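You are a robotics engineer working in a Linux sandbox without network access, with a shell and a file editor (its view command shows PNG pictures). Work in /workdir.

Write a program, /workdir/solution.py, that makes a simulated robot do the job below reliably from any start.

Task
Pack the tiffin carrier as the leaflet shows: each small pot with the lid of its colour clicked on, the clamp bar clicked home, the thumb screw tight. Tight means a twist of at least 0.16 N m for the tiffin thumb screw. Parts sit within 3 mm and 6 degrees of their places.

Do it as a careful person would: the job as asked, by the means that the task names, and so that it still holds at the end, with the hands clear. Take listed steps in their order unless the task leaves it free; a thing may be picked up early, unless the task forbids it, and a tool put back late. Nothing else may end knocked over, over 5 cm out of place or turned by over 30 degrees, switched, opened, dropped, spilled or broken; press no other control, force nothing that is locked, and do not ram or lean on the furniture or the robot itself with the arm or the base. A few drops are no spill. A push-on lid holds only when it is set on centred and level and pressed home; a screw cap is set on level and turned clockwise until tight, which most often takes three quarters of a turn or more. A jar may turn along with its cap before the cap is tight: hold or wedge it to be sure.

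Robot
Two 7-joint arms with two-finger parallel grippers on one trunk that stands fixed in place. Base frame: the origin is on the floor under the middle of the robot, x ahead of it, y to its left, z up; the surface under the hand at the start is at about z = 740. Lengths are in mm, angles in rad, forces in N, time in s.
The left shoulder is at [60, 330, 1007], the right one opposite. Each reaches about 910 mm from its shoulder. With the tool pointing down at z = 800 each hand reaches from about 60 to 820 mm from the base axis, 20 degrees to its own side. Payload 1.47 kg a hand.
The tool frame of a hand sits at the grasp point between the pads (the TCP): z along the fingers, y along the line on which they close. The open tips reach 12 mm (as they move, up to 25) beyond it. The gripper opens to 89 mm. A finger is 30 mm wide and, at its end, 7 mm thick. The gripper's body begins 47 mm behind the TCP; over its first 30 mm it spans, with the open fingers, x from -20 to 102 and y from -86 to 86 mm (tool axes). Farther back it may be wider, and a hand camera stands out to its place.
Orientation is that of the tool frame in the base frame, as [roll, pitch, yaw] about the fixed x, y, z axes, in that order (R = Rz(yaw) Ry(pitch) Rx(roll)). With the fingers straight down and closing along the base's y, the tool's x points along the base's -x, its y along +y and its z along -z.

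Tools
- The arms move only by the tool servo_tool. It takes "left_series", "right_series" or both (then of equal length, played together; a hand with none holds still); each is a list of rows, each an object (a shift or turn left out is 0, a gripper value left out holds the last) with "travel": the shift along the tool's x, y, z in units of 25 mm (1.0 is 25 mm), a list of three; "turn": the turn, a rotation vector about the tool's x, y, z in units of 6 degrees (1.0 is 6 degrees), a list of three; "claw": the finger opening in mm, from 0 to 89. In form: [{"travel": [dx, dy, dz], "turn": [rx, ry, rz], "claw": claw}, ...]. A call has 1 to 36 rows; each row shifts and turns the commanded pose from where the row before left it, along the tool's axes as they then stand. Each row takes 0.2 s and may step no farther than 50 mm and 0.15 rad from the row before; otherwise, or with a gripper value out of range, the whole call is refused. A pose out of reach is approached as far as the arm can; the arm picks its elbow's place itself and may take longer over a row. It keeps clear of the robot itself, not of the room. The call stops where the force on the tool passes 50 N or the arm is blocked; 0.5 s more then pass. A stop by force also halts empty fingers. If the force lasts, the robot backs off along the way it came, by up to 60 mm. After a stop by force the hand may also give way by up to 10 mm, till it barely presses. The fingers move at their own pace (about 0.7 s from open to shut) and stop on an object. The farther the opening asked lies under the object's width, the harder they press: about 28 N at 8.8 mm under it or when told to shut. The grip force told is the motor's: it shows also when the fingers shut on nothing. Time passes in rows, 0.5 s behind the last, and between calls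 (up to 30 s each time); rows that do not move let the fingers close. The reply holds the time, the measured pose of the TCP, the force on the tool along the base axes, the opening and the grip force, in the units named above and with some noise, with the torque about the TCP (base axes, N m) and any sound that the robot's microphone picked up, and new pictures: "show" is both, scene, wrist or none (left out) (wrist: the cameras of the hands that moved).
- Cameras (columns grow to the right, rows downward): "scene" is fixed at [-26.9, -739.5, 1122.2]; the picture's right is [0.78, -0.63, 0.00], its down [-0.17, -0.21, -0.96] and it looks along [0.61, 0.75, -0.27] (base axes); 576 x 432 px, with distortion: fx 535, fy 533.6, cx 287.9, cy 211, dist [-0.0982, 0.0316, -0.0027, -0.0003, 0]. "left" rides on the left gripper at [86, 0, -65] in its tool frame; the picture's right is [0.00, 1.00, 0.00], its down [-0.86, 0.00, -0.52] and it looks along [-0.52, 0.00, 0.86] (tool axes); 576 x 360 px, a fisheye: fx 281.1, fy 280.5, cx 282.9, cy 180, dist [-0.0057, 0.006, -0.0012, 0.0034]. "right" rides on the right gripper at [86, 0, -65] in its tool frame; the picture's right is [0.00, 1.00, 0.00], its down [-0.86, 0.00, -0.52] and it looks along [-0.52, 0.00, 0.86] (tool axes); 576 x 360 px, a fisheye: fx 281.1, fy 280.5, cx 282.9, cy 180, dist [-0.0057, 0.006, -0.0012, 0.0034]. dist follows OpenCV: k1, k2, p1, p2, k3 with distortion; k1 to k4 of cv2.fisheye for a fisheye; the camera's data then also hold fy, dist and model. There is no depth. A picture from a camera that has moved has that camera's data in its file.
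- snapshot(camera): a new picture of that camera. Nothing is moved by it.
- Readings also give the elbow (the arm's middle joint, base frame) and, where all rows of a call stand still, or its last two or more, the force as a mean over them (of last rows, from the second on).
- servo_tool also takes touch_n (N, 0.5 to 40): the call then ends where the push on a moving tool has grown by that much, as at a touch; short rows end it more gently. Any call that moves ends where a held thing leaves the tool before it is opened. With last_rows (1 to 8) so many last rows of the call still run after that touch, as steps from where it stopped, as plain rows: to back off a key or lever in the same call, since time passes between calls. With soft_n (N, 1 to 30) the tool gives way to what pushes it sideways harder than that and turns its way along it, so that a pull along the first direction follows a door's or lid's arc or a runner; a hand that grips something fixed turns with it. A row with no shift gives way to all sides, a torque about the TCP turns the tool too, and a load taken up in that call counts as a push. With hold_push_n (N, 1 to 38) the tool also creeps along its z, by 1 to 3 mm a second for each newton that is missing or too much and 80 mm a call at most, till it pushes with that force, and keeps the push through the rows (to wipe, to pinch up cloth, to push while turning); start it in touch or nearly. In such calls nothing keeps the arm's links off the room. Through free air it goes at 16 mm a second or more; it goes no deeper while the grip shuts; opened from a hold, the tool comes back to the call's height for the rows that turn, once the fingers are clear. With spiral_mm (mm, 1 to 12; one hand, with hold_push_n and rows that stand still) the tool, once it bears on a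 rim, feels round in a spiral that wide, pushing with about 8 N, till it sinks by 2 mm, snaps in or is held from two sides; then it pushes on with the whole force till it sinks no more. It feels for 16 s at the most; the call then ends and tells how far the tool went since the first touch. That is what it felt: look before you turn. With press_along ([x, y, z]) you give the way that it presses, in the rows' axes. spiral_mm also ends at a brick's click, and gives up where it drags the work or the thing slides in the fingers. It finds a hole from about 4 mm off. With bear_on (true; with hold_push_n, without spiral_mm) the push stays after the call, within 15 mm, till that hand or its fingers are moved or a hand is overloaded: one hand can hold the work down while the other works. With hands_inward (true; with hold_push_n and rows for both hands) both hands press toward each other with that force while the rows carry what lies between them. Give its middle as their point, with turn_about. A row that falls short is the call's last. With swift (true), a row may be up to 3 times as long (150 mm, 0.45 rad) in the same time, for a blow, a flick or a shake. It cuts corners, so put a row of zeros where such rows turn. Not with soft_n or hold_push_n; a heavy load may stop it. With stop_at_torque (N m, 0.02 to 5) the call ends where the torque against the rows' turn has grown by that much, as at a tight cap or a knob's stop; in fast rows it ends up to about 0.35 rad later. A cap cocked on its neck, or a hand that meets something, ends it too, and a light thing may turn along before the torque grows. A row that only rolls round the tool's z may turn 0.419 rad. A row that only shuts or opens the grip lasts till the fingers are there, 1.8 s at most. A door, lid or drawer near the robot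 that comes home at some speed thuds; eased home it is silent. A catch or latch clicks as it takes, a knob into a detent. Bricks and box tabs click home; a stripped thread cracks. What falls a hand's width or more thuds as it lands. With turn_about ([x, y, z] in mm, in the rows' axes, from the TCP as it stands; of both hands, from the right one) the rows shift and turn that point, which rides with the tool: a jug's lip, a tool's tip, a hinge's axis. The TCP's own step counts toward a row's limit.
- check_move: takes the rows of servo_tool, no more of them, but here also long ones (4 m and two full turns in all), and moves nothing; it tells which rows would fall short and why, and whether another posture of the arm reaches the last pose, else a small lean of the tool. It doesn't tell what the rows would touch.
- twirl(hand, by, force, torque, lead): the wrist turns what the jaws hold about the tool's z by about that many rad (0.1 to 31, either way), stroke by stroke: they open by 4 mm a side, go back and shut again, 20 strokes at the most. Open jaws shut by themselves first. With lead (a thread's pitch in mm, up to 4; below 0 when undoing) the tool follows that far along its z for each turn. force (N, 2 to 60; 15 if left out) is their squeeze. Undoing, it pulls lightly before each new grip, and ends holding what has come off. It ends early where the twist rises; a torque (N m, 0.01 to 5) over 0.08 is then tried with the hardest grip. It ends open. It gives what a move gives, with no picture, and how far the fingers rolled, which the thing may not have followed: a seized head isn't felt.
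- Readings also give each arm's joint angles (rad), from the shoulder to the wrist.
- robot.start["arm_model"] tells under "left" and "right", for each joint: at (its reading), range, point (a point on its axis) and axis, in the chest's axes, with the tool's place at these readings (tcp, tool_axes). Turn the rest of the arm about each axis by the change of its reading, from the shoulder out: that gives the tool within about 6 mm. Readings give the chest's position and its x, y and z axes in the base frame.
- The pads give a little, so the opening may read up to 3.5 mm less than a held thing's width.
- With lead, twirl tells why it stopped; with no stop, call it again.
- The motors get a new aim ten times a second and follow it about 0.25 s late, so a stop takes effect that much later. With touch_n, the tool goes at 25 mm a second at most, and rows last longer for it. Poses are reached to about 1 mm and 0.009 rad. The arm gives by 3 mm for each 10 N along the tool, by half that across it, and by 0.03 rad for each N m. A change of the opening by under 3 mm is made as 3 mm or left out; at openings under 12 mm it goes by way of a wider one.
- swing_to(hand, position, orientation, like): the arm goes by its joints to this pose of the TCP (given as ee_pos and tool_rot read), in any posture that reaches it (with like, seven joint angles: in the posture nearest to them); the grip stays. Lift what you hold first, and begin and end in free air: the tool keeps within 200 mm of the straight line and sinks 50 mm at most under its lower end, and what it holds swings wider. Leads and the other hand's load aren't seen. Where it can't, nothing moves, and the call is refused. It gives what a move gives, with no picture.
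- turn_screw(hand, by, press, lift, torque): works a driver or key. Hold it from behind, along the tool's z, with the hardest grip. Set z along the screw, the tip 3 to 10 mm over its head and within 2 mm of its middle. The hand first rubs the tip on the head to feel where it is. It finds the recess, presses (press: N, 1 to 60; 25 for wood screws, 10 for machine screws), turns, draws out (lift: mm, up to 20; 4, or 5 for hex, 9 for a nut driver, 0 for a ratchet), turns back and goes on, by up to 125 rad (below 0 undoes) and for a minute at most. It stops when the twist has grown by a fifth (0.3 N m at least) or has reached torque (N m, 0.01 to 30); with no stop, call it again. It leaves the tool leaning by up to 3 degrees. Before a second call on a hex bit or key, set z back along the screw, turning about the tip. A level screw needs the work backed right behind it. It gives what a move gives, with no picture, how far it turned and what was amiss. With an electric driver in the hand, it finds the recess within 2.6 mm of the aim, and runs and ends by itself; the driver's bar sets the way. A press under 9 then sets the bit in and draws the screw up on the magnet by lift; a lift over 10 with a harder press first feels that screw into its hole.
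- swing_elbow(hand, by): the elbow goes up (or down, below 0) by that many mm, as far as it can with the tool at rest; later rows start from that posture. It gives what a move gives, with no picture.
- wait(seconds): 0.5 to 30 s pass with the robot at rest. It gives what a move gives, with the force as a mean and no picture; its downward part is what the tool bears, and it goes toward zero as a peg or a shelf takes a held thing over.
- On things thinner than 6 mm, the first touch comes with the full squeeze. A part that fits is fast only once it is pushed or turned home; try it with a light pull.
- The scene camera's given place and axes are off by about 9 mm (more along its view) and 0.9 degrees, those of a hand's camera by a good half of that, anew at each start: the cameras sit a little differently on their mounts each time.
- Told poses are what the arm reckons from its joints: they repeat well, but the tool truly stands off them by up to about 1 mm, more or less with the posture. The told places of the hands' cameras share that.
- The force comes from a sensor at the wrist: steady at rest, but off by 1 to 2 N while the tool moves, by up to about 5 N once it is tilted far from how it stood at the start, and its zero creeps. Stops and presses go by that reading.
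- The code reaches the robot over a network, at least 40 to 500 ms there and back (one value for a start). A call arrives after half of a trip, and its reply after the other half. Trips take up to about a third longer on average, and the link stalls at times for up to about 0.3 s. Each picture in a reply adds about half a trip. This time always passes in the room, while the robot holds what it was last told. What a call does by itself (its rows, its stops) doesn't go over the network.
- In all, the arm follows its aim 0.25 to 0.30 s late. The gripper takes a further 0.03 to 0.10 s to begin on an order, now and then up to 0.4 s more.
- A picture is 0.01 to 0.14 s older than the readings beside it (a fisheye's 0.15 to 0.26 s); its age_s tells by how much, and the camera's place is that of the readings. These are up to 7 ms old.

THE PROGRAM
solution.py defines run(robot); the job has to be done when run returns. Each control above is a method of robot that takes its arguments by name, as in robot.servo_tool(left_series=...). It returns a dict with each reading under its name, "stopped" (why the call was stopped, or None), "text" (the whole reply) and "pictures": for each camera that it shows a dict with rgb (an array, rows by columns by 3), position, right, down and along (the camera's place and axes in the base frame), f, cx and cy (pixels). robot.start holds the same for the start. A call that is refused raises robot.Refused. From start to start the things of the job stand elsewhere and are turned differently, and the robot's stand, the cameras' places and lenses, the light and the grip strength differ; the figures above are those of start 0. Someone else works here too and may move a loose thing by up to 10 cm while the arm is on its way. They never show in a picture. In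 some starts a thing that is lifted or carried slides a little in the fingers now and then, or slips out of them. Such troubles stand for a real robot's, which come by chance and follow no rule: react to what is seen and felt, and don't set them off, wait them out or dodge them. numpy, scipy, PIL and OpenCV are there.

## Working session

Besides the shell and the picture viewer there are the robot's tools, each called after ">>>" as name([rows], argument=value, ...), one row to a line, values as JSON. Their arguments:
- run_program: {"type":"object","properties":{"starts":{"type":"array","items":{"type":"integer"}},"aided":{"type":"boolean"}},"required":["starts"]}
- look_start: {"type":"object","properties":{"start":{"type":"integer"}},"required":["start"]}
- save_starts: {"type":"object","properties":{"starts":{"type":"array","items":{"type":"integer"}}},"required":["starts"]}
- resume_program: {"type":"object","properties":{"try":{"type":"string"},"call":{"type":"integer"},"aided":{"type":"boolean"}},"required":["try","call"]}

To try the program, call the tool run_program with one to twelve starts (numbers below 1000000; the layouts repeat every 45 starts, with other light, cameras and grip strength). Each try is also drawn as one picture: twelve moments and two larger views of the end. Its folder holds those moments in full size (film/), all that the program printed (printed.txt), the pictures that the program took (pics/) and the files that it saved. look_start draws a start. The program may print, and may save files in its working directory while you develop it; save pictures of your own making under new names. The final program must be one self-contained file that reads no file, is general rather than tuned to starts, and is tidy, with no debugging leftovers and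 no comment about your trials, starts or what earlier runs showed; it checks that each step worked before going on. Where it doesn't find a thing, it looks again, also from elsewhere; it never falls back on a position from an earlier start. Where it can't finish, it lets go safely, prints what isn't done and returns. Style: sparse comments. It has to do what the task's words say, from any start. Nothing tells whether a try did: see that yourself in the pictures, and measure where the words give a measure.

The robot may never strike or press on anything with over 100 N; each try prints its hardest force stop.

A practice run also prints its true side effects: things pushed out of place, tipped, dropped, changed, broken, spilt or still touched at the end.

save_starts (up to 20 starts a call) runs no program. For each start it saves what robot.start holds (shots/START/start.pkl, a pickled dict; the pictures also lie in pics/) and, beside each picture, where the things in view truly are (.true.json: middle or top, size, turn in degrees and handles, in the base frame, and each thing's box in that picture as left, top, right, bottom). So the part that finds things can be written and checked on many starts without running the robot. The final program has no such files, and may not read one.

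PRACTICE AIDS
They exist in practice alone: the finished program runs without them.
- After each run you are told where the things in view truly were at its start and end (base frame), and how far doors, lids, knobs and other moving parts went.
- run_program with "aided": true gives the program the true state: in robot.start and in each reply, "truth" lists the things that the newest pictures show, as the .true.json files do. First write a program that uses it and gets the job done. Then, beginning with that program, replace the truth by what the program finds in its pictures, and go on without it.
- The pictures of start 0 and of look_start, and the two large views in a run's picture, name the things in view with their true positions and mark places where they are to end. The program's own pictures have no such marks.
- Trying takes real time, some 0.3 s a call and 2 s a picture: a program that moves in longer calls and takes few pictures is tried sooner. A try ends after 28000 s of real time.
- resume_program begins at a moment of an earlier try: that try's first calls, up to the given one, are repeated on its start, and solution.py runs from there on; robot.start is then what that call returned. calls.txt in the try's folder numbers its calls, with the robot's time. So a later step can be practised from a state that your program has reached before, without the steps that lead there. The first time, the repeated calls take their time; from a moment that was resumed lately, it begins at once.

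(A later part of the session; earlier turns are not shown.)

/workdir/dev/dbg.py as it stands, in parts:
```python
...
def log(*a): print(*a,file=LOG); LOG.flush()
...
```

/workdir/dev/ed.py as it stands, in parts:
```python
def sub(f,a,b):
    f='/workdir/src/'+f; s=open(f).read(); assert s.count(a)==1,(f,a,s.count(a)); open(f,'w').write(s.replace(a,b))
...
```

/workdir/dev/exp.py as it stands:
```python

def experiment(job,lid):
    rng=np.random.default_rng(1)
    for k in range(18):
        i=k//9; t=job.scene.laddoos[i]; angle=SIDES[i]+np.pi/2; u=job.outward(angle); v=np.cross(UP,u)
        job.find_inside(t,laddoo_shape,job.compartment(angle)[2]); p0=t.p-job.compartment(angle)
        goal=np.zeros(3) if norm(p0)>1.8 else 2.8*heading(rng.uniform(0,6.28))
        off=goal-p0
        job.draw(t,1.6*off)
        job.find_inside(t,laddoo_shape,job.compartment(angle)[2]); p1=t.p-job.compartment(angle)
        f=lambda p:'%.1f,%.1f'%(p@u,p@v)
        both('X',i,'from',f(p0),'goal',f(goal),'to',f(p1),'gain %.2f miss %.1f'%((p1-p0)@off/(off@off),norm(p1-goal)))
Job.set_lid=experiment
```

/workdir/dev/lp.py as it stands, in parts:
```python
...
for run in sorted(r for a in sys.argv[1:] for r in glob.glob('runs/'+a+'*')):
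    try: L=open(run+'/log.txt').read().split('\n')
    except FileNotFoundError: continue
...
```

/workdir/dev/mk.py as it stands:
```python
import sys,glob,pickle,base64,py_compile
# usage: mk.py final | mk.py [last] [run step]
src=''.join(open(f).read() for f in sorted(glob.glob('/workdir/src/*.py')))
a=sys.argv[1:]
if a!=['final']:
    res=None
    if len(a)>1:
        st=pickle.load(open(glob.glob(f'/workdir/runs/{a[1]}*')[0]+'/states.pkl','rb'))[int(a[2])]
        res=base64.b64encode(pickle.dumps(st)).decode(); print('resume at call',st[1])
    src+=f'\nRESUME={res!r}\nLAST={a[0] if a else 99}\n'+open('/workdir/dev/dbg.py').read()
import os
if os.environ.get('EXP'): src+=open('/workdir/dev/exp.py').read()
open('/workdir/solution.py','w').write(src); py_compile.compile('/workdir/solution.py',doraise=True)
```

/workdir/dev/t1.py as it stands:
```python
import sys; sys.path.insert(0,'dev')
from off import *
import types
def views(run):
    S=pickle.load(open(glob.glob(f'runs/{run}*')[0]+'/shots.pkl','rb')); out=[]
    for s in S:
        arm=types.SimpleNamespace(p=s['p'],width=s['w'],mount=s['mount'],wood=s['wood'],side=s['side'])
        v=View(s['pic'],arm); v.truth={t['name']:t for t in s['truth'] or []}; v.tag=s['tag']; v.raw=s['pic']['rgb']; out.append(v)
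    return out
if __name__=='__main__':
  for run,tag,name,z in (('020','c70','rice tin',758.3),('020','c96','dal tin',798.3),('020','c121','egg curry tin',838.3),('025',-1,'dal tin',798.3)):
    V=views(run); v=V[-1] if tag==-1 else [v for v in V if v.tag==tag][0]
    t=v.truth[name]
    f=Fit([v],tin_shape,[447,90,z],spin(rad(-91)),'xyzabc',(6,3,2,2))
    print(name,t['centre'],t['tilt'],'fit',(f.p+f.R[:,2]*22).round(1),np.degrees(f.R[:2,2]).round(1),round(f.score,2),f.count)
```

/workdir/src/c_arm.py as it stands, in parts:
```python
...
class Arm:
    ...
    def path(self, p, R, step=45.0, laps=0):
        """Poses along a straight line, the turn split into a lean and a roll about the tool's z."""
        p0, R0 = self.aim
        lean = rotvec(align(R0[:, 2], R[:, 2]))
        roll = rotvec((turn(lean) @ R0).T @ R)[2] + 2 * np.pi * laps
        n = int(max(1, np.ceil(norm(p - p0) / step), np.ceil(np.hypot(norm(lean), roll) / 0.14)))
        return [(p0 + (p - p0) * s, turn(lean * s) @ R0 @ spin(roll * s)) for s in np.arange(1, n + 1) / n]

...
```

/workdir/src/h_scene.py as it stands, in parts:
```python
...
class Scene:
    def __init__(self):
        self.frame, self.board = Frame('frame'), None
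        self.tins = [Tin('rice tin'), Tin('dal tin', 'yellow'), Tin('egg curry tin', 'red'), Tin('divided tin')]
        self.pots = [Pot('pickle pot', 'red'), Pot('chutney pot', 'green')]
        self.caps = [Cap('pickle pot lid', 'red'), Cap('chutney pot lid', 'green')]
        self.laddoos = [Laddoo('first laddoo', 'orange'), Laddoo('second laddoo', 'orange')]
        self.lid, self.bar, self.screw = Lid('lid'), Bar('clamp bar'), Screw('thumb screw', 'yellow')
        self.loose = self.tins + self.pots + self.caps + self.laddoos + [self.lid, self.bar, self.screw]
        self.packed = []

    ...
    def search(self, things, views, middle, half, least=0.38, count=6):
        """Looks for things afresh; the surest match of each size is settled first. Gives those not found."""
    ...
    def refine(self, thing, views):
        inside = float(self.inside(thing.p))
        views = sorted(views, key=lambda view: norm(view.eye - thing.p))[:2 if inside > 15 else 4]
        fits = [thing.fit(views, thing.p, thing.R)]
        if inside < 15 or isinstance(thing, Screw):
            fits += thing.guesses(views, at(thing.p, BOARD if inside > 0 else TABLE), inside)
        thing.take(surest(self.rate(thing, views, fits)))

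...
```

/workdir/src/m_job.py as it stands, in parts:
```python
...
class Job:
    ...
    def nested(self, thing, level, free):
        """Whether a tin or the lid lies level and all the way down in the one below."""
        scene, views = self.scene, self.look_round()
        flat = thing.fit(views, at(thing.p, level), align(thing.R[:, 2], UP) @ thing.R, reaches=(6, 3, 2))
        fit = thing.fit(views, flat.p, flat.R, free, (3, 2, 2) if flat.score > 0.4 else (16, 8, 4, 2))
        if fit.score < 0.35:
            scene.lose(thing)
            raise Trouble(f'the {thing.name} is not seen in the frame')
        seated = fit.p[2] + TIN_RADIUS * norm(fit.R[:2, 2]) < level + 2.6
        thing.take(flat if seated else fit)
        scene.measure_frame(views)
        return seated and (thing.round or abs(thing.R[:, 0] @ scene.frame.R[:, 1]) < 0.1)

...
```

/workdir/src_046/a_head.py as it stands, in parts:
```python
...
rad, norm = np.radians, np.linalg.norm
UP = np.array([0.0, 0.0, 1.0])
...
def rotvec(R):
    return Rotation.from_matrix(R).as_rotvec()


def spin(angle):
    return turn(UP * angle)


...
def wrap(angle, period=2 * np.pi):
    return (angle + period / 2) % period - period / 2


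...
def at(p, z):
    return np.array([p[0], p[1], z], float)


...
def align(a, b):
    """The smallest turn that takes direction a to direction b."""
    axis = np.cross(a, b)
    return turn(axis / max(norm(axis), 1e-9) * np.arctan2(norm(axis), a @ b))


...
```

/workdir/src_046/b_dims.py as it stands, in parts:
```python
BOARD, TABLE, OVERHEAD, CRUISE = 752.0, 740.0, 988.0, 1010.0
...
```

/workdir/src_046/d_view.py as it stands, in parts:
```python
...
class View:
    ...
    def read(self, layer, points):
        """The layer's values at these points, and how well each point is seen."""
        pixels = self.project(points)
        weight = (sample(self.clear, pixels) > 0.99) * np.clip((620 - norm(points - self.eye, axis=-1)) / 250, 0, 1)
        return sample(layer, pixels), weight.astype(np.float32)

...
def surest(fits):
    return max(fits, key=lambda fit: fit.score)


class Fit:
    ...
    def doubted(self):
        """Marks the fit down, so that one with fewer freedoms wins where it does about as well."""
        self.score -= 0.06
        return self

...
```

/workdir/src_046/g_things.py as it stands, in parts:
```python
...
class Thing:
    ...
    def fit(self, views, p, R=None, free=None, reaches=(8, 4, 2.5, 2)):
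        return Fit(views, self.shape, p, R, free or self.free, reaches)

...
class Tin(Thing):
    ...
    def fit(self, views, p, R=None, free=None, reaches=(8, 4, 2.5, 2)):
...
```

View /workdir/dev/a.png

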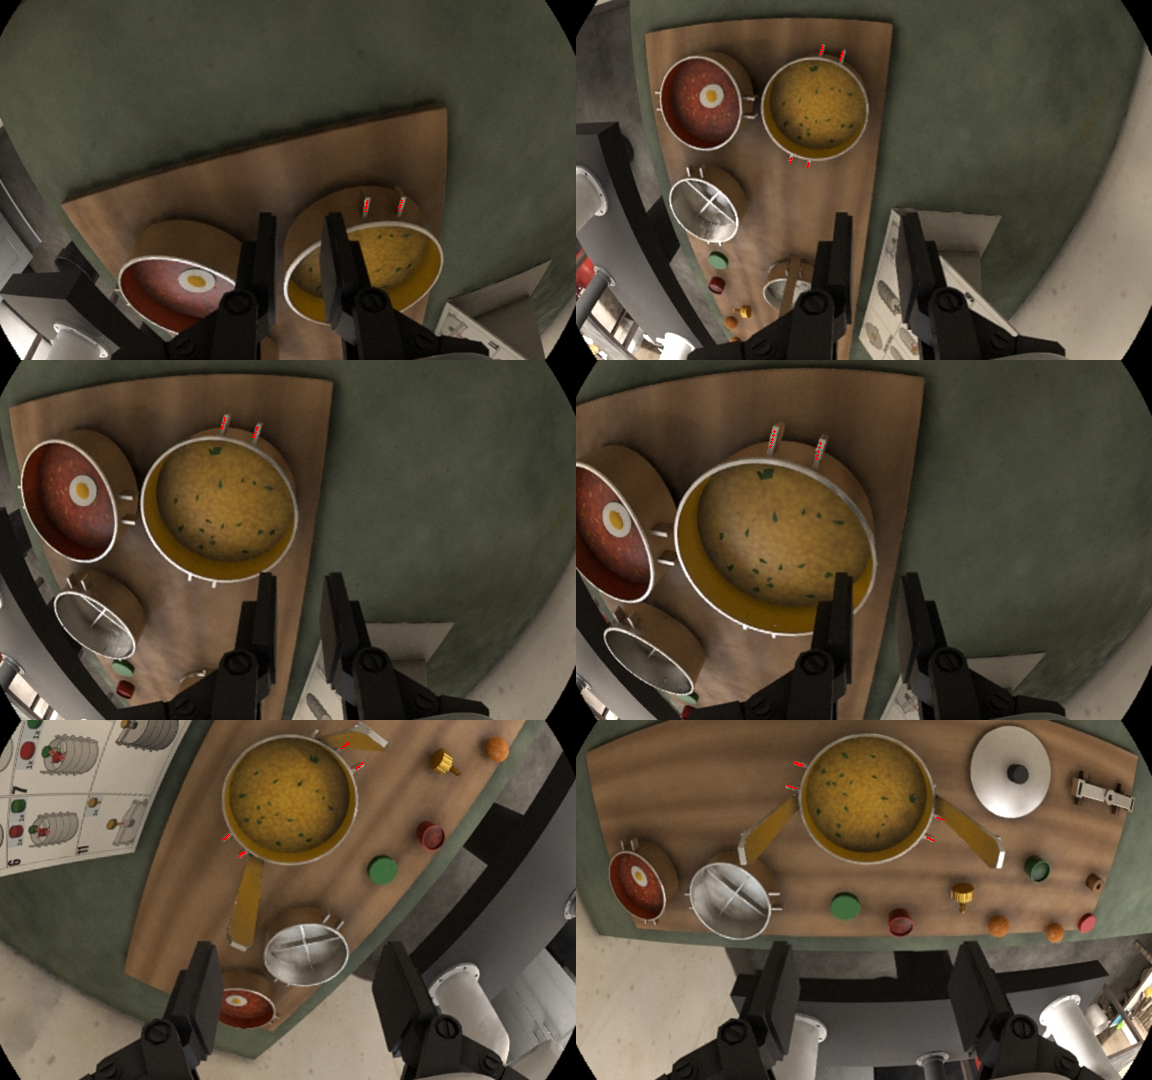

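```bash
cd /workdir && cat > dev/ty1.py <<'E'
import sys,re; sys.path.insert(0,'dev')
from t1 import *
out=[]
for run in sorted(glob.glob('runs/049_*')+glob.glob('runs/045_*')):
    L=open(run+'/log.txt').read().split('\n'); V=views(run[5:]); shots=[]
    for l in L:
        if l.startswith('  shot'): shots.append(int(l.split()[1]))
        if l.startswith('STEP'): step=l
        if l.startswith('    nested') and 'tin' in step:
            name=re.search('the (.* tin)',step).group(1); vs=[V[k] for k in shots[-2:]]
            t=vs[-1].truth.get(name) or vs[0].truth[name]; level=758.3+40*['rice tin','dal tin','egg curry tin','divided tin'].index(name)
            T=Tin(name); R0=spin(rad(t['yaw']))
            fs=[T.fit(vs,at(t['centre'],level),spin(rad(a))@R0,reaches=(6,3,2)) for a in (0,-19,19)]
            g=T.fit(vs,at(t['centre'],level),None,reaches=(6,3,2))
            print(run[5:],name[:4],*['%.2f(%.0f)'%(f.score,np.degrees(wrap(rotvec(f.R@R0.T)[2],np.pi))) for f in fs+[g]])
    del V
E
timeout 550 python3 dev/ty1.py
```

```text
045_start47 rice 0.93(-0) 0.80(-19) 0.86(19) 0.93(-0)
045_start47 dal  0.90(-1) 0.79(-20) 0.86(18) 0.90(-1)
045_start47 egg  0.90(-1) 0.79(-20) 0.89(18) 0.90(-1)
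045_start47 divi 0.87(-0) 0.79(-19) 0.84(18) 0.87(-0)
045_start50 rice 0.87(1) 0.76(-18) 0.77(19) 0.87(1)
045_start50 dal  0.89(1) 0.78(-17) 0.83(19) 0.90(1)
045_start50 egg  0.91(0) 0.80(-18) 0.85(19) 0.91(0)
045_start50 divi 0.86(1) 0.76(-20) 0.82(19) 0.86(1)
045_start51 rice 0.80(-0) 0.74(-20) 0.74(19) 0.80(-0)
045_start51 dal  0.85(0) 0.76(-19) 0.78(19) 0.85(0)
045_start51 egg  0.87(0) 0.79(-18) 0.82(19) 0.87(0)
045_start51 divi 0.86(-0) 0.80(-18) 0.82(18) 0.86(-0)
045_start54 rice 0.90(0) 0.79(-20) 0.85(19) 0.90(0)
045_start54 dal  0.91(-0) 0.80(-18) 0.84(18) 0.91(-0)
045_start54 egg  0.91(1) 0.82(-17) 0.84(19) 0.91(1)
045_start54 divi 0.86(0) 0.80(-18) 0.82(18) 0.86(0)
045_start56 rice 0.87(-0) 0.74(-19) 0.78(19) 0.87(-0)
045_start56 dal  0.84(-1) 0.77(-20) 0.83(19) 0.84(-1)
045_start56 egg  0.85(0) 0.79(-17) 0.83(19) 0.86(1)
045_start56 divi 0.74(1) 0.67(-17) 0.68(19) 0.73(1)
045_start57 rice 0.88(-0) 0.74(-18) 0.78(19) 0.88(-0)
045_start57 dal  0.87(0) 0.78(-18) 0.82(18) 0.87(0)
045_start57 egg  0.88(1) 0.81(-17) 0.85(19) 0.88(1)
045_start57 divi 0.80(1) 0.74(-17) 0.78(19) 0.80(1)
045_start62 rice 0.84(-0) 0.74(-19) 0.75(19) 0.84(-0)
045_start62 dal  0.89(0) 0.81(-18) 0.82(19) 0.89(0)
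045_start62 egg  0.88(-1) 0.81(-19) 0.83(18) 0.88(-1)
045_start62 divi 0.86(-0) 0.79(-18) 0.84(18) 0.86(-0)
045_start63 rice 0.82(0) 0.73(-18) 0.74(19) 0.82(0)
045_start63 dal  0.79(1) 0.71(-17) 0.73(20) 0.78(1)
045_start63 egg  0.80(1) 0.73(-17) 0.74(20) 0.80(1)
045_start63 divi 0.72(1) 0.66(-17) 0.67(19) 0.73(1)
049_start22 rice 0.87(-0) 0.73(-19) 0.80(19) 0.87(-0)
049_start22 dal  0.89(0) 0.81(-18) 0.84(19) 0.89(0)
049_start22 egg  0.88(-0) 0.83(-18) 0.85(18) 0.88(-0)
049_start22 divi 0.86(1) 0.78(-17) 0.84(20) 0.86(1)
049_start24 rice 0.76(0) 0.65(-18) 0.65(19) 0.76(0)
049_start24 dal  0.75(-0) 0.66(-18) 0.67(19) 0.74(0)
049_start24 egg  0.76(0) 0.66(-18) 0.70(19) 0.75(0)
049_start24 divi 0.57(0) 0.52(-18) 0.55(18) 0.57(0)
049_start65 rice 0.89(0) 0.78(-19) 0.79(19) 0.89(0)
049_start65 dal  0.90(-0) 0.84(-19) 0.84(19) 0.90(-0)
049_start65 egg  0.89(-1) 0.82(-19) 0.87(18) 0.89(-1)
049_start65 divi 0.78(-0) 0.73(-19) 0.75(18) 0.78(-0)
049_start67 rice 0.91(-1) 0.79(-20) 0.80(18) 0.91(-1)
049_start67 dal  0.97(0) 0.85(-18) 0.84(18) 0.97(0)
049_start67 egg  0.88(-0) 0.81(-18) 0.84(19) 0.88(-0)
049_start67 divi 0.86(-0) 0.80(-18) 0.83(19) 0.86(-0)
049_start69 rice 0.91(0) 0.79(-18) 0.82(19) 0.91(0)
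049_start69 dal  0.89(-0) 0.78(-19) 0.82(18) 0.89(-0)
049_start69 egg  0.90(-0) 0.80(-18) 0.81(18) 0.90(-0)
049_start69 divi 0.78(0) 0.69(-18) 0.72(19) 0.78(0)
049_start70 rice 0.85(-0) 0.74(-19) 0.75(19) 0.85(-0)
049_start70 dal  0.88(1) 0.77(-18) 0.80(19) 0.88(1)
049_start70 egg  0.90(0) 0.81(-18) 0.83(19) 0.90(0)
049_start70 divi 0.82(0) 0.72(-17) 0.77(18) 0.82(1)
```

```bash
cd /workdir && python3 - <<'E'
import sys; sys.path.insert(0,'dev')
from ed import *
sub('h_scene.py',"if inside < 15 or isinstance(thing, Screw):","if inside < 15 or isinstance(thing, (Tin, Screw)):")
sub('m_job.py',"""        flat = thing.fit(views, at(thing.p, level), align(thing.R[:, 2], UP) @ thing.R, reaches=(6, 3, 2))
""","""        flat, afresh = (thing.fit(views, at(thing.p, level), R, reaches=(6, 3, 2))
                        for R in (align(thing.R[:, 2], UP) @ thing.R, None))
        flat = surest([flat, afresh.doubted()])
""")
E
cat > dev/ty2.py <<'E'
import sys,re; sys.path.insert(0,'dev')
from t1 import *
# refine on approach views: local (true, +-19) against global
bad=0;n=0
for run in sorted(glob.glob('runs/049_*')+glob.glob('runs/045_*')):
    L=open(run+'/log.txt').read().split('\n'); V=views(run[5:]); shots=[]; step=''
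    for i,l in enumerate(L):
        if l.startswith('  shot'): shots.append(int(l.split()[1]))
        if l.startswith('STEP'): step=l; shots=[]
        m=re.match('    take (.* tin)',l)
        if m and 'in the frame' in step and m.group(1) in step and L[i+1].startswith('     grasp') and shots:
            name=m.group(1); vs=[V[k] for k in shots[-2:]]
            t=vs[-1].truth.get(name)
            if not t or t['tilt']>2 or t['centre'][2]>776: continue
            T=Tin(name); R0=spin(rad(t['yaw'])); p=at(t['centre'],BOARD)
            fs=[T.fit(vs,p,spin(rad(a))@R0) for a in (0,-19,19)]+[T.fit(vs,p)]
            d=[np.degrees(wrap(rotvec(f.R@R0.T)[2],np.pi)) for f in fs]; n+=1
            if abs(d[3])>2 or max(fs[1].score,fs[2].score)>fs[3].score-0.03: print(run[5:],name[:4],shots,*['%.2f(%.0f)'%(f.score,a) for f,a in zip(fs,d)])
    del V
print(n)
E
timeout 570 python3 dev/ty2.py
```

```text
174
```

```bash
cd /workdir && ls runs/049_start67; cat dev/tr.py; python3 dev/tr.py 049 | cut -c1-220; df -h /workdir | tail -1
```

```text
calls.txt
film
film.png
log.txt
pics
printed.txt
shots.pkl
solution.py
states.pkl
import sys,pickle,glob
import numpy as np
# positions of the small things relative to the divided tin, whenever they change
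for run in sorted(r for a in sys.argv[1:] for r in glob.glob('runs/'+a+'*')):
    S=pickle.load(open(run+'/shots.pkl','rb')); last={}; out={}; tin=None
    for s in S:
        T=s['truth'] or []
        for t in T:
            if t['name']=='divided tin' and t['centre'][2]>895 and t['centre'][2]<903: tin=t
        if tin is None: continue
        a=np.radians((tin['yaw']+90+90)%180-90); R=np.array([[np.cos(a),-np.sin(a)],[np.sin(a),np.cos(a)]])
        for t in T:
            if t['name'] in('pickle pot','chutney pot','laddoo') and 890<t['centre'][2]<903:
                d=(np.array(t['centre'][:2])-tin['centre'][:2])@R
                n=t['name'][:4]+('' if t['name']!='laddoo' else '+' if d[1]>0 else '-')
                cur='%.0f,%.0f'%tuple(d)
                if last.get(n)!=cur: out.setdefault(n,[]).append(s['tag']+':'+cur)
                last[n]=cur
    print(run[5:]); 
    for n,v in out.items(): print('   ',n,' '.join(v))
049_start22
    pick c169:-32,0 c214:-32,1 c229:-33,1 c305:-35,-1 c328:-34,-0
    chut c190:34,0 c229:33,1 c247:34,1 c282:33,0 c297:32,1 c328:32,0 c499:33,1
    ladd- c328:0,-36 c380:-1,-34 c499:0,-34
    ladd+ c404:1,34 c499:2,34
049_start24
    pick c166:-33,1 c246:-34,2 c265:-35,1 c363:-34,1
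    chut c224:33,-1 c246:34,-2 c301:34,-1 c319:32,-2 c342:33,-1 c363:34,-1
    ladd- c342:0,-32
    ladd+ c363:1,35 c439:1,34 c469:1,35
049_start65
    pick c161:-34,-1
    chut c185:32,-0 c222:33,-0 c274:32,-0 c284:33,-0
    ladd- c306:2,-34
    ladd+ c382:-1,31 c413:-2,31 c484:-1,32
049_start67
    pick c170:-33,1 c213:-33,0 c266:-34,1 c329:-35,-1 c360:-34,-1 c426:-35,-1
    chut c191:33,1 c230:34,1 c248:33,2 c266:32,2 c276:32,-0 c297:33,2 c318:34,1
    ladd- c297:-0,-35 c360:1,-35 c426:-0,-35
    ladd+ c318:0,33
049_start69
    pick c219:-33,0 c262:-34,-1 c280:-35,-2 c331:-34,-2 c339:-33,1 c362:-34,0 c383:-35,0 c413:-34,0
    chut c241:33,-1 c280:33,0
    ladd- c362:0,-34 c413:0,-33
    ladd+ c383:-1,33 c413:0,34
049_start70
    pick c172:-34,-1 c253:-35,-1 c339:-34,-1
    chut c193:33,1 c287:32,2 c297:32,1 c339:34,-0 c369:33,-0
    ladd- c318:2,-32 c339:2,-33 c369:2,-32
    ladd+ c339:-1,34 c404:-2,34
/dev/vda        252G  8.1G   74G  10% /
```

```bash
cd /workdir && python3 dev/mk.py && cp -r src src_050
```

```text
(no output)
```

>>> run_program(starts=[90,91,92,93,94,95,97,98,100,101,103,105], aided=true)

```text
start 90: the program ran to its end; ended at 1205 s after 516 calls; force stops 0; side effects: none; picture: runs/050_start90/film.png
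truly, at the start (base frame, mm): rice tin middle [585.0, 215.0, 774.0], turned -90.0 degrees; dal tin middle [635.0, 386.0, 774.0], turned -151.0 degrees; egg curry tin middle [411.0, 418.0, 774.0], turned -32.0 degrees; divided tin middle [406.0, 214.0, 774.0], turned -112.0 degrees; chutney pot middle [410.0, -219.0, 764.0], turned 156.0 degrees; laddoo middle [440.0, 34.0, 768.0], turned 16.0 degrees; pickle pot middle [347.0, -35.0, 764.0], turned 147.0 degrees; laddoo middle [424.0, -25.0, 768.0], turned -116.0 degrees; tiffin lid middle [635.0, -123.0, 765.0], turned 107.0 degrees; chutney pot lid middle [421.0, -290.0, 758.0], turned 146.0 degrees; pickle pot lid middle [518.0, -376.0, 758.0], turned -26.0 degrees; tiffin clamp bar middle [585.0, -305.0, 770.0], turned -90.0 degrees; tiffin thumb screw middle [479.0, -269.0, 767.0], turned 113.0 degrees; tiffin frame middle [550.0, 40.0, 856.0], turned -90.0 degrees; tiffin parts board middle [500.0, 40.0, 757.0], turned -90.0 degrees
truly, at the end (base frame, mm): rice tin middle [548.0, 39.0, 780.0], turned 85.0 degrees; dal tin middle [547.0, 40.0, 820.0], turned -95.0 degrees; egg curry tin middle [547.0, 40.0, 860.0], turned -94.0 degrees; divided tin middle [548.0, 40.0, 900.0], turned -94.0 degrees; chutney pot middle [580.0, 38.0, 895.0], turned 141.0 degrees; pickle pot middle [514.0, 41.0, 895.0], turned 132.0 degrees; tiffin lid middle [548.0, 40.0, 931.0], turned 88.0 degrees; chutney pot lid middle [580.0, 38.0, 904.0], turned 161.0 degrees; pickle pot lid middle [514.0, 41.0, 904.0], turned -31.0 degrees; tiffin clamp bar middle [548.0, 40.0, 957.0], turned -94.0 degrees; tiffin thumb screw middle [548.0, 40.0, 964.0], turned -84.0 degrees
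  !! set_aside
  !! TROUBLE 376 stopped in row 4 (right hand): the held thing left the tool; the commanded pose is now the measured 
Trouble: stopped in row 4 (right hand): the held thing left the tool; the commanded pose is now the measured one
steps done 17 calls 516 shots 106 2569s

start 91: the simulator could not run this start; take another

start 92: the simulator could not run this start; take another

start 93: the program ran to its end; ended at 1163 s after 480 calls; force stops 0; side effects: none; picture: runs/050_start93/film.png
truly, at the start (base frame, mm): rice tin middle [557.0, 250.0, 774.0], turned 79.0 degrees; dal tin middle [500.0, 449.0, 774.0], turned -70.0 degrees; egg curry tin middle [320.0, 440.0, 774.0], turned -90.0 degrees; divided tin middle [296.0, 277.0, 774.0], turned -13.0 degrees; chutney pot middle [405.0, -317.0, 764.0], turned 18.0 degrees; laddoo middle [239.0, -39.0, 768.0], turned 81.0 degrees; pickle pot middle [257.0, -160.0, 764.0], turned -76.0 degrees; laddoo middle [290.0, -407.0, 758.0], turned 101.0 degrees; tiffin lid middle [474.0, -59.0, 765.0], turned 83.0 degrees; chutney pot lid middle [267.0, -285.0, 758.0], turned -168.0 degrees; pickle pot lid middle [400.0, -200.0, 758.0], turned 121.0 degrees; tiffin clamp bar middle [485.0, -255.0, 770.0], turned -90.0 degrees; tiffin thumb screw middle [320.0, -403.0, 754.0], turned 48.0 degrees; tiffin frame middle [450.0, 90.0, 856.0], turned -90.0 degrees; tiffin parts board middle [400.0, 90.0, 757.0], turned -90.0 degrees
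truly, at the end (base frame, mm): rice tin middle [449.0, 88.0, 780.0], turned 88.0 degrees; dal tin middle [449.0, 88.0, 820.0], turned -92.0 degrees; egg curry tin middle [449.0, 89.0, 860.0], turned -93.0 degrees; divided tin middle [449.0, 89.0, 900.0], turned -94.0 degrees; chutney pot middle [483.0, 87.0, 895.0], turned 14.0 degrees; laddoo middle [448.0, 56.0, 899.0], turned 118.0 degrees; pickle pot middle [415.0, 91.0, 895.0], turned -79.0 degrees; laddoo middle [450.0, 123.0, 900.0], turned 168.0 degrees; tiffin lid middle [449.0, 89.0, 931.0], turned 40.0 degrees; chutney pot lid middle [483.0, 87.0, 904.0], turned 179.0 degrees; pickle pot lid middle [415.0, 91.0, 904.0], turned 109.0 degrees; tiffin clamp bar middle [449.0, 89.0, 957.0], turned -92.0 degrees; tiffin thumb screw middle [449.0, 89.0, 964.0], turned -140.0 degrees
steps done 17 calls 480 shots 101 2557s

start 94: the simulator could not run this start; take another

start 95: the simulator could not run this start; take another

start 97: the program ran to its end; ended at 1161 s after 487 calls; force stops 0; side effects: none; picture: runs/050_start97/film.png
truly, at the start (base frame, mm): rice tin middle [635.0, 215.0, 774.0], turned -90.0 degrees; dal tin middle [668.0, 401.0, 774.0], turned 155.0 degrees; egg curry tin middle [475.0, 423.0, 774.0], turned -107.0 degrees; divided tin middle [470.0, 215.0, 774.0], turned -90.0 degrees; chutney pot middle [425.0, 85.0, 764.0], turned -138.0 degrees; laddoo middle [410.0, -349.0, 768.0], turned -168.0 degrees; pickle pot middle [537.0, -80.0, 764.0], turned -25.0 degrees; laddoo middle [568.0, -170.0, 768.0], turned 31.0 degrees; tiffin lid middle [689.0, -129.0, 765.0], turned -35.0 degrees; chutney pot lid middle [395.0, -211.0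, 758.0], turned 32.0 degrees; pickle pot lid middle [492.0, 49.0, 758.0], turned -87.0 degrees; tiffin clamp bar middle [635.0, -305.0, 770.0], turned -90.0 degrees; tiffin thumb screw middle [458.0, -276.0, 767.0], turned -125.0 degrees; tiffin frame middle [600.0, 40.0, 856.0], turned -90.0 degrees; tiffin parts board middle [550.0, 40.0, 757.0], turned -90.0 degrees
truly, at the end (base frame, mm): rice tin middle [598.0, 40.0, 780.0], turned 87.0 degrees; dal tin middle [599.0, 40.0, 820.0], turned 89.0 degrees; egg curry tin middle [599.0, 40.0, 860.0], turned -92.0 degrees; divided tin middle [599.0, 40.0, 900.0], turned -91.0 degrees; chutney pot middle [633.0, 39.0, 895.0], turned -177.0 degrees; laddoo middle [599.0, 7.0, 899.0], turned -77.0 degrees; pickle pot middle [564.0, 41.0, 895.0], turned 74.0 degrees; laddoo middle [600.0, 75.0, 899.0], turned 108.0 degrees; tiffin lid middle [599.0, 40.0, 931.0], turned -45.0 degrees; chutney pot lid middle [633.0, 39.0, 904.0], turned 12.0 degrees; tiffin clamp bar middle [598.0, 39.0, 957.0], turned -91.0 degrees; tiffin thumb screw middle [598.0, 39.0, 964.0], turned -65.0 degrees
  !! set_aside
steps done 17 calls 487 shots 104 2443s

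start 98: the program ran to its end; ended at 589 s after 255 calls; force stops 0; side effects: none; picture: runs/050_start98/film.png
truly, at the start (base frame, mm): rice tin middle [527.0, 309.0, 774.0], turned 69.0 degrees; dal tin middle [552.0, 552.0, 774.0], turned 177.0 degrees; egg curry tin middle [363.0, 532.0, 774.0], turned -128.0 degrees; divided tin middle [331.0, 307.0, 774.0], turned 16.0 degrees; chutney pot middle [396.0, 13.0, 764.0], turned -5.0 degrees; laddoo middle [385.0, -76.0, 768.0], turned -32.0 degrees; pickle pot middle [286.0, -81.0, 764.0], turned 24.0 degrees; laddoo middle [308.0, 72.0, 768.0], turned -46.0 degrees; tiffin lid middle [559.0, -22.0, 765.0], turned -151.0 degrees; chutney pot lid middle [340.0, 170.0, 758.0], turned 29.0 degrees; pickle pot lid middle [283.0, -216.0, 758.0], turned -34.0 degrees; tiffin clamp bar middle [485.0, -205.0, 770.0], turned -90.0 degrees; tiffin thumb screw middle [440.0, -254.0, 767.0], turned -27.0 degrees; tiffin frame middle [450.0, 140.0, 856.0], turned -90.0 degrees; tiffin parts board middle [400.0, 140.0, 757.0], turned -90.0 degrees; tiffin leaflet middle [784.0, 107.0, 873.0], turned -96.0 degrees
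truly, at the end (base frame, mm): rice tin middle [430.0, 126.0, 780.0], turned -61.0 degrees; dal tin middle [552.0, 552.0, 774.0], turned 177.0 degrees; egg curry tin middle [363.0, 532.0, 774.0], turned -128.0 degrees; divided tin middle [331.0, 307.0, 774.0], turned 16.0 degrees; chutney pot middle [396.0, 13.0, 764.0], turned -5.0 degrees; laddoo middle [385.0, -76.0, 768.0], turned -32.0 degrees; pickle pot middle [286.0, -81.0, 764.0], turned 24.0 degrees; laddoo middle [308.0, 72.0, 768.0], turned -46.0 degrees; tiffin lid middle [559.0, -22.0, 765.0], turned -151.0 degrees; chutney pot lid middle [340.0, 170.0, 758.0], turned 29.0 degrees; pickle pot lid middle [283.0, -216.0, 758.0], turned -34.0 degrees; tiffin clamp bar middle [485.0, -205.0, 770.0], turned -90.0 degrees; tiffin thumb screw middle [441.0, -252.0, 767.0], turned 62.0 degrees; tiffin frame middle [439.0, 124.0, 856.0], turned -106.0 degrees; tiffin parts board middle [400.0, 140.0, 757.0], turned -90.0 degrees
  !! TROUBLE 89 stopped in row 7 (left hand): the held thing left the tool; the commanded pose is now the measured o
Trouble: stopped in row 7 (left hand): the held thing left the tool; the commanded pose is now the measured one
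  !! TROUBLE 93 the rice tin is not seen in the frame
Trouble: the rice tin is not seen in the frame
  !! hunt rice tin
  !! TROUBLE 133 the rice tin is not found
Trouble: the rice tin is not found
  !! hunt rice tin
  !! TROUBLE 173 the rice tin is not found
Trouble: the rice tin is not found
  !! hunt rice tin
  !! TROUBLE 213 the rice tin is not found
Trouble: the rice tin is not found
  !! hunt rice tin
  !! TROUBLE 253 the rice tin is not found
Trouble: the rice tin is not found
Not done: the rice tin in the frame; the dal tin in the frame; the egg curry tin in the frame; the divided tin in the frame; the pickle pot in its compartment; the chutney pot in its compartment; the pickle pot lid clicked on; the chutney pot lid clicked on; the closed pots centred; the first laddoo in its place; the second laddoo in its place; the pots still in their places; the lid on; the clamp bar clicked home; the thumb screw in the bar; the thumb screw tight
steps done 1 calls 255 shots 100 1535s

start 100: the program ran to its end; ended at 1501 s after 603 calls; force stops 0; side effects: none; picture: runs/050_start100/film.png
truly, at the start (base frame, mm): rice tin middle [535.0, 215.0, 774.0], turned -90.0 degrees; dal tin middle [587.0, 408.0, 774.0], turned -153.0 degrees; egg curry tin middle [378.0, 476.0, 774.0], turned 66.0 degrees; divided tin middle [367.0, 254.0, 774.0], turned -69.0 degrees; chutney pot middle [402.0, 85.0, 764.0], turned -126.0 degrees; laddoo middle [436.0, -263.0, 768.0], turned -7.0 degrees; pickle pot middle [296.0, -3.0, 764.0], turned 133.0 degrees; laddoo middle [488.0, -328.0, 768.0], turned -178.0 degrees; tiffin lid middle [508.0, -110.0, 765.0], turned -177.0 degrees; chutney pot lid middle [288.0, -105.0, 758.0], turned 26.0 degrees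; pickle pot lid middle [314.0, -183.0, 758.0], turned -171.0 degrees; tiffin clamp bar middle [535.0, -305.0, 770.0], turned -90.0 degrees; tiffin thumb screw middle [321.0, -285.0, 767.0], turned 123.0 degrees; tiffin frame middle [500.0, 40.0, 856.0], turned -90.0 degrees; tiffin parts board middle [450.0, 40.0, 757.0], turned -90.0 degrees
truly, at the end (base frame, mm): rice tin middle [499.0, 39.0, 780.0], turned -90.0 degrees; dal tin middle [499.0, 39.0, 820.0], turned -90.0 degrees; egg curry tin middle [499.0, 38.0, 860.0], turned -90.0 degrees; divided tin middle [499.0, 38.0, 900.0], turned -91.0 degrees; laddoo middle [500.0, 4.0, 899.0], turned -99.0 degrees; pickle pot middle [466.0, 39.0, 895.0], turned 102.0 degrees; laddoo middle [500.0, 71.0, 899.0], turned -78.0 degrees; tiffin lid middle [499.0, 38.0, 931.0], turned 153.0 degrees; chutney pot lid middle [532.0, 37.0, 904.0], turned -17.0 degrees; pickle pot lid middle [466.0, 39.0, 904.0], turned 178.0 degrees; tiffin clamp bar middle [500.0, 40.0, 957.0], turned -91.0 degrees; tiffin thumb screw middle [500.0, 40.0, 964.0], turned -78.0 degrees
  !! TROUBLE 58 stopped in row 5 (left hand): the held thing left the tool; the commanded pose is now the measured o
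Trouble: stopped in row 5 (left hand): the held thing left the tool; the commanded pose is now the measured one
  !! TROUBLE 100 stopped in row 12 (left hand): the held thing left the tool; the commanded pose is now the measured 
Trouble: stopped in row 12 (left hand): the held thing left the tool; the commanded pose is now the measured one
  !! set_aside
  !! TROUBLE 341 stopped in row 8 (right hand): the held thing left the tool; the commanded pose is now the measured 
Trouble: stopped in row 8 (right hand): the held thing left the tool; the commanded pose is now the measured one
  !! set_aside
  !! TROUBLE 376 stopped in row 4 (right hand): the held thing left the tool; the commanded pose is now the measured 
Trouble: stopped in row 4 (right hand): the held thing left the tool; the commanded pose is now the measured one
  !! TROUBLE 390 stopped in row 1 (right hand): the held thing left the tool; the commanded pose is now the measured 
Trouble: stopped in row 1 (right hand): the held thing left the tool; the commanded pose is now the measured one
  !! set_aside
steps done 17 calls 603 shots 128 2970s

start 101: the program ran to its end; ended at 1152 s after 470 calls; force stops 0; side effects: none; picture: runs/050_start101/film.png
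truly, at the start (base frame, mm): rice tin middle [485.0, 265.0, 774.0], turned -90.0 degrees; dal tin middle [512.0, 416.0, 774.0], turned -176.0 degrees; egg curry tin middle [320.0, 440.0, 774.0], turned -90.0 degrees; divided tin middle [294.0, 262.0, 774.0], turned 93.0 degrees; chutney pot middle [342.0, 29.0, 764.0], turned -108.0 degrees; laddoo middle [356.0, 129.0, 768.0], turned 166.0 degrees; pickle pot middle [291.0, -33.0, 764.0], turned 136.0 degrees; laddoo middle [253.0, 106.0, 768.0], turned -82.0 degrees; tiffin lid middle [544.0, -89.0, 765.0], turned -142.0 degrees; chutney pot lid middle [260.0, -147.0, 758.0], turned -91.0 degrees; pickle pot lid middle [268.0, -298.0, 758.0], turned -8.0 degrees; tiffin clamp bar middle [485.0, -255.0, 770.0], turned -90.0 degrees; tiffin thumb screw middle [419.0, -182.0, 767.0], turned 90.0 degrees; tiffin frame middle [450.0, 90.0, 856.0], turned -90.0 degrees; tiffin parts board middle [400.0, 90.0, 757.0], turned -90.0 degrees; tiffin leaflet middle [764.0, 55.0, 873.0], turned -84.0 degrees
truly, at the end (base frame, mm): rice tin middle [446.0, 89.0, 780.0], turned 88.0 degrees; dal tin middle [447.0, 89.0, 820.0], turned 88.0 degrees; egg curry tin middle [448.0, 89.0, 860.0], turned -92.0 degrees; divided tin middle [447.0, 90.0, 900.0], turned 88.0 degrees; pickle pot middle [413.0, 91.0, 895.0], turned 123.0 degrees; laddoo middle [446.0, 57.0, 899.0], turned -54.0 degrees; tiffin lid middle [448.0, 90.0, 931.0], turned -176.0 degrees; chutney pot lid middle [480.0, 89.0, 904.0], turned -134.0 degrees; pickle pot lid middle [413.0, 91.0, 904.0], turned -11.0 degrees; tiffin clamp bar middle [448.0, 90.0, 957.0], turned -92.0 degrees; tiffin thumb screw middle [448.0, 90.0, 964.0], turned -73.0 degrees
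  !! set_aside
steps done 17 calls 470 shots 102 2451s

start 103: the program ran to its end; ended at 1258 s after 520 calls; force stops 0; side effects: none; picture: runs/050_start103/film.png
truly, at the start (base frame, mm): rice tin middle [506.0, 270.0, 774.0], turned 169.0 degrees; dal tin middle [549.0, 442.0, 774.0], turned -171.0 degrees; egg curry tin middle [327.0, 483.0, 772.0], turned -143.0 degrees; divided tin middle [310.0, 169.0, 774.0], turned 93.0 degrees; chutney pot middle [290.0, -233.0, 764.0], turned -109.0 degrees; laddoo middle [311.0, -388.0, 768.0], turned 1.0 degrees; pickle pot middle [257.0, -122.0, 764.0], turned 87.0 degrees; laddoo middle [350.0, -252.0, 768.0], turned -114.0 degrees; tiffin lid middle [513.0, -146.0, 765.0], turned -86.0 degrees; chutney pot lid middle [265.0, 46.0, 758.0], turned 98.0 degrees; pickle pot lid middle [409.0, -367.0, 758.0], turned 11.0 degrees; tiffin clamp bar middle [485.0, -305.0, 770.0], turned -90.0 degrees; tiffin thumb screw middle [254.0, -363.0, 767.0], turned 92.0 degrees; tiffin frame middle [450.0, 40.0, 856.0], turned -90.0 degrees; tiffin parts board middle [400.0, 40.0, 757.0], turned -90.0 degrees
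truly, at the end (base frame, mm): rice tin middle [449.0, 39.0, 780.0], turned 89.0 degrees; dal tin middle [449.0, 39.0, 820.0], turned -91.0 degrees; egg curry tin middle [449.0, 39.0, 860.0], turned 90.0 degrees; divided tin middle [449.0, 39.0, 900.0], turned 89.0 degrees; chutney pot middle [482.0, 38.0, 895.0], turned -128.0 degrees; laddoo middle [447.0, 5.0, 899.0], turned 72.0 degrees; pickle pot middle [414.0, 39.0, 895.0], turned 76.0 degrees; laddoo middle [449.0, 74.0, 899.0], turned -36.0 degrees; tiffin lid middle [448.0, 39.0, 931.0], turned -106.0 degrees; chutney pot lid middle [482.0, 38.0, 904.0], turned 42.0 degrees; pickle pot lid middle [414.0, 39.0, 904.0], turned 10.0 degrees; tiffin clamp bar middle [449.0, 40.0, 957.0], turned -91.0 degrees; tiffin thumb screw middle [449.0, 40.0, 964.0], turned -74.0 degrees
steps done 17 calls 520 shots 105 2719s

start 105: the program ran to its end; ended at 849 s after 351 calls; force stops 0; side effects: tf curry on the floor; picture: runs/050_start105/film.png
truly, at the start (base frame, mm): rice tin middle [535.0, 165.0, 774.0], turned -90.0 degrees; dal tin middle [568.0, 319.0, 774.0], turned 8.0 degrees; egg curry tin middle [349.0, 383.0, 774.0], turned -71.0 degrees; divided tin middle [350.0, 155.0, 774.0], turned 82.0 degrees; chutney pot middle [413.0, -122.0, 764.0], turned -93.0 degrees; laddoo middle [301.0, -62.0, 768.0], turned 34.0 degrees; pickle pot middle [462.0, -395.0, 764.0], turned -173.0 degrees; laddoo middle [375.0, -296.0, 768.0], turned -89.0 degrees; tiffin lid middle [535.0, -190.0, 765.0], turned -90.0 degrees; chutney pot lid middle [319.0, -310.0, 758.0], turned -26.0 degrees; pickle pot lid middle [368.0, -55.0, 758.0], turned -79.0 degrees; tiffin clamp bar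 middle [535.0, -355.0, 770.0], turned -90.0 degrees; tiffin thumb screw middle [364.0, -468.0, 759.0], turned -95.0 degrees; tiffin frame middle [500.0, -10.0, 856.0], turned -90.0 degrees; tiffin parts board middle [450.0, -10.0, 757.0], turned -90.0 degrees; tiffin leaflet middle [834.0, -21.0, 873.0], turned -102.0 degrees
truly, at the end (base frame, mm): 
  !! TROUBLE 109 stopped in row 8 (left hand): the held thing left the tool; the commanded pose is now the measured o
Trouble: stopped in row 8 (left hand): the held thing left the tool; the commanded pose is now the measured one
  !! hunt egg curry tin
  !! TROUBLE 157 the egg curry tin is not found
Trouble: the egg curry tin is not found
  !! hunt egg curry tin
  !! TROUBLE 205 the egg curry tin is not found
Trouble: the egg curry tin is not found
  !! hunt egg curry tin
  !! TROUBLE 253 the egg curry tin is not found
Trouble: the egg curry tin is not found
  !! hunt egg curry tin
  !! TROUBLE 301 the egg curry tin is not found
Trouble: the egg curry tin is not found
  !! hunt egg curry tin
  !! TROUBLE 349 the egg curry tin is not found
Trouble: the egg curry tin is not found
Not done: the egg curry tin in the frame; the divided tin in the frame; the pickle pot in its compartment; the chutney pot in its compartment; the pickle pot lid clicked on; the chutney pot lid clicked on; the closed pots centred; the first laddoo in its place; the second laddoo in its place; the pots still in their places; the lid on; the clamp bar clicked home; the thumb screw in the bar; the thumb screw tight
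steps done 3 calls 351 shots 143 1760s
```

```bash
cd /workdir; grep -n "  c8[3-9] \|  c9[0-9] \|STEP 1 \|take rice\|TROUBLE\|carrier\|nested" runs/050_start98/log.txt | cut -c1-250 | sed -n 1,50p; echo; awk '/^STEP 3 /{c++} c==1' runs/050_start105/log.txt | grep -v "shot\|grasp\|take" | cut -c1-250 | sed -n 1,24p
```

```text
72:    take rice tin [526.4 309.3 752. ] err [-0.6  0.3  0.5] dyaw 0.1 tilt 0/0 sc 0.86 n 1088
100:STEP 1 the rice tin in the frame
105:    take rice tin [526.5 309.3 752. ] err [-0.5  0.3  0.5] dyaw -0.3 tilt 0/0 sc 0.96 n 192
110:    take rice tin [526.8 309.3 752. ] err [-0.2  0.3  0.5] dyaw -0.3 tilt 0/0 sc 0.85 n 366
115:    take rice tin [527.2 309.4 752. ] err [0.2 0.4 0.5] dyaw -0.3 tilt 0/0 sc 0.74 n 316
129:    carrier True frame [449.9 140.3 752. ] err [-0.1  0.3  0. ] dyaw -0.1 tilt 0/0
142:    carrier True frame [449.9 140.3 752. ] err [-1.1  1.3  0. ] dyaw 1.9 tilt 0/0
155:    carrier True frame [449.9 140.3 752. ] err [-1.1  1.3  0. ] dyaw 1.9 tilt 0/0
168:  c83 l servo n1 {'show': 'wrist'} p [ 409.9  140.4 1010. ] yaw -180 lean 0 F [-0.4 -0.2 -0.1] T0.01 w 69.9 0.0 q7 0.4 E25,320,1302  
170:    take rice tin [449.9 137.9 758.3] err [-0.1 -0.1  0.8] dyaw -0.3 tilt 0/0 sc 0.82 n 384
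171:    nested False (array([449.2, 137.6, 756.4]), array([0.7, 0.4]), np.float32(0.9)) [449.9 137.9 758.3] err [-0.1 -0.1  0.8] dyaw -0.3 tilt 0/0
172:  c84 l servo n13  p [ 396.7  124.9 1009.9] yaw -77 lean 3 F [-0.5 -0.2 -0.1] T0.00 w 15.6 0.1 q7 2.2 E24,301,1300  
173:  c85 l servo n33 {'touch_n': 8} p [396.9 123.6 847.8] yaw -77 lean 3 F [ 0.  -0.4 -0.1] T0.01 w 15.6 0.1 q7 2.4 E97,301,1301  
174:  c86 l servo n9 {'touch_n': 5} p [396.4 124.7 822.1] yaw -77 lean 3 F [ 0.1 -0.2  0. ] T0.00 w 15.6 0.0 q7 2.4 E116,303,1298  
175:  c87 l servo n1  p [396.4 124.6 822.1] yaw -77 lean 3 F [-0.2 -0.9 -0.3] T-0.06 w 5.6 27.7 q7 2.4 E115,302,1298  
176:  c88 l servo n7  p [396.4 125.  847.4] yaw -77 lean 3 F [ 0.7  0.  -3.1] T0.05 w 6.0 27.6 q7 2.4 E94,301,1301  
177:  c89 l servo n7  p [ 395.   125.1 1032.8] yaw -77 lean 3 F [ 0.1 -0.5 -0.4] T0.00 w 0.0 22.7 q7 2.2 E19,302,1300 stopped in row 7 (left hand): the held thing left the tool; the commanded pose is now the  
178:  !! TROUBLE 89 stopped in row 7 (left hand): the held thing left the tool; the commanded pose is now the measured o
179:STEP 1 the rice tin in the frame
180:  c90 l servo n21  p [ 429.8  175.7 1009.5] yaw 120 lean 0 F [-0.2 -0.3  0. ] T0.00 w 69.9 0.0 q7 -0.7 E35,330,1304  
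181:  c91 l servo n1 {'show': 'wrist'} p [ 429.9  175.6 1009.8] yaw 120 lean 0 F [-0.2 -0.4  0.1] T0.00 w 69.9 0.1 q7 -0.7 E35,330,1304  
183:  c92 l servo n8  p [ 409.8  140.9 1010.2] yaw -180 lean 0 F [ 0.2 -0.7 -0.5] T0.00 w 69.9 0.0 q7 0.4 E26,321,1302  
184:  c93 l servo n1 {'show': 'wrist'} p [ 409.8  141.  1010.1] yaw 180 lean 0 F [ 0.3 -0.6 -0.6] T0.00 w 69.9 0.2 q7 0.4 E26,321,1302  
186:  !! TROUBLE 93 the rice tin is not seen in the frame
187:STEP 1 the rice tin in the frame
189:  c94 l servo n3  p [ 410.1  141.3 1075. ] yaw 180 lean 0 F [ 0.5 -0.4 -0.2] T0.00 w 69.9 0.0 q7 0.4 E23,322,1301  
190:  c95 l swing n0 {'position': [310, 390, 1090], 'orientation': [3.141592653589793, 0, 0], 'like': [-0.2, -0.5, 0.0, 2.15, 0.0, 1.5, 0.0]} p [ 311.1  389.9 1089.5] yaw -180 lean 0 F [ 0.  -0.4 -0.3] T0.00 w 69.9 0.0 q7 -0.2 E-96,297,1257  
191:  c96 r servo n4  p [ 360.3 -279.2 1020.2] yaw -180 lean 0 F [-0.3 -0.1 -0.2] T0.01 w 88.8 0.0 q7 0.0 E-65,-304,1276  
192:  c97 r servo n1 {'show': 'wrist'} p [ 360.4 -279.3 1020.3] yaw -180 lean 0 F [-0.3 -0.3  0.2] T0.01 w 88.8 0.1 q7 0.0 E-66,-303,1274  
194:  c98 r servo n3  p [ 489.8 -279.9 1021.4] yaw -180 lean 0 F [-0.1 -0.3 -0.1] T0.00 w 88.8 0.0 q7 0.1 E65,-318,1304  
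195:  c99 r servo n1 {'show': 'wrist'} p [ 490.6 -279.5 1020.1] yaw -180 lean 0 F [-0.1 -0.1  0. ] T0.01 w 88.8 0.1 q7 0.1 E67,-318,1304  
253:  !! TROUBLE 133 the rice tin is not found
254:STEP 1 the rice tin in the frame
320:  !! TROUBLE 173 the rice tin is not found
321:STEP 1 the rice tin in the frame
387:  !! TROUBLE 213 the rice tin is not found
388:STEP 1 the rice tin in the frame
454:  !! TROUBLE 253 the rice tin is not found

STEP 3 the egg curry tin in the frame
  c99 l servo n10  p [ 294.9  365.3 1010. ] yaw 109 lean 0 F [0.5 0.1 0.1] T0.00 w 19.5 0.1 q7 -1.2 E-131,354,1233  
  c100 l servo n1 {'show': 'wrist'} p [ 295.1  365.3 1010.1] yaw 109 lean 0 F [ 0.6 -0.1  0.1] T0.01 w 19.5 0.1 q7 -1.2 E-131,354,1233  
  c101 l servo n3  p [294.5 365.6 900.8] yaw 109 lean 0 F [-0.2  0.   0.1] T0.01 w 19.5 0.1 q7 -1.2 E-118,352,1244  
  c102 l servo n1 {'show': 'wrist'} p [294.6 365.3 901. ] yaw 109 lean 0 F [-0.1 -0.1  0.2] T0.00 w 19.5 0.0 q7 -1.2 E-119,351,1244  
  c103 l servo n2  p [294.3 365.6 843.6] yaw 108 lean 0 F [0.5 0.  0. ] T0.00 w 19.5 0.0 q7 -1.2 E-83,351,1267  
  c104 l servo n1 {'show': 'wrist'} p [294.4 365.5 843.9] yaw 108 lean 0 F [0.3 0.  0. ] T0.01 w 19.5 0.2 q7 -1.2 E-85,351,1265  
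  c105 l servo n3 {'touch_n': 8} p [295.  365.5 829.9] yaw 108 lean 0 F [ 0.3 -0.1  0. ] T0.00 w 19.5 0.0 q7 -1.2 E-70,351,1273  
  c106 l servo n9 {'touch_n': 5} p [295.3 366.1 805.9] yaw 108 lean 0 F [ 0.2 -0.2  0.1] T0.02 w 19.5 0.1 q7 -1.2 E-41,350,1286  
  c107 l servo n1  p [295.1 366.1 806. ] yaw 108 lean 0 F [ 0.4 -0.1  0.2] T-0.02 w 5.7 27.9 q7 -1.3 E-44,350,1284  
  c108 l servo n4  p [294.7 366.  831.3] yaw 108 lean 1 F [ 0.5  0.2 -3.1] T0.00 w 5.7 27.4 q7 -1.3 E-75,351,1270  
  c109 l servo n8  p [ 293.9  365.4 1021.4] yaw 108 lean 1 F [ 0.8 -0.2 -0.1] T0.00 w 0.0 22.5 q7 -1.3 E-134,353,1231 stopped in row 8 (left hand): the held thing left the tool; the commanded pose is now the  
  !! TROUBLE 109 stopped in row 8 (left hand): the held thing left the tool; the commanded pose is now the measured o
```

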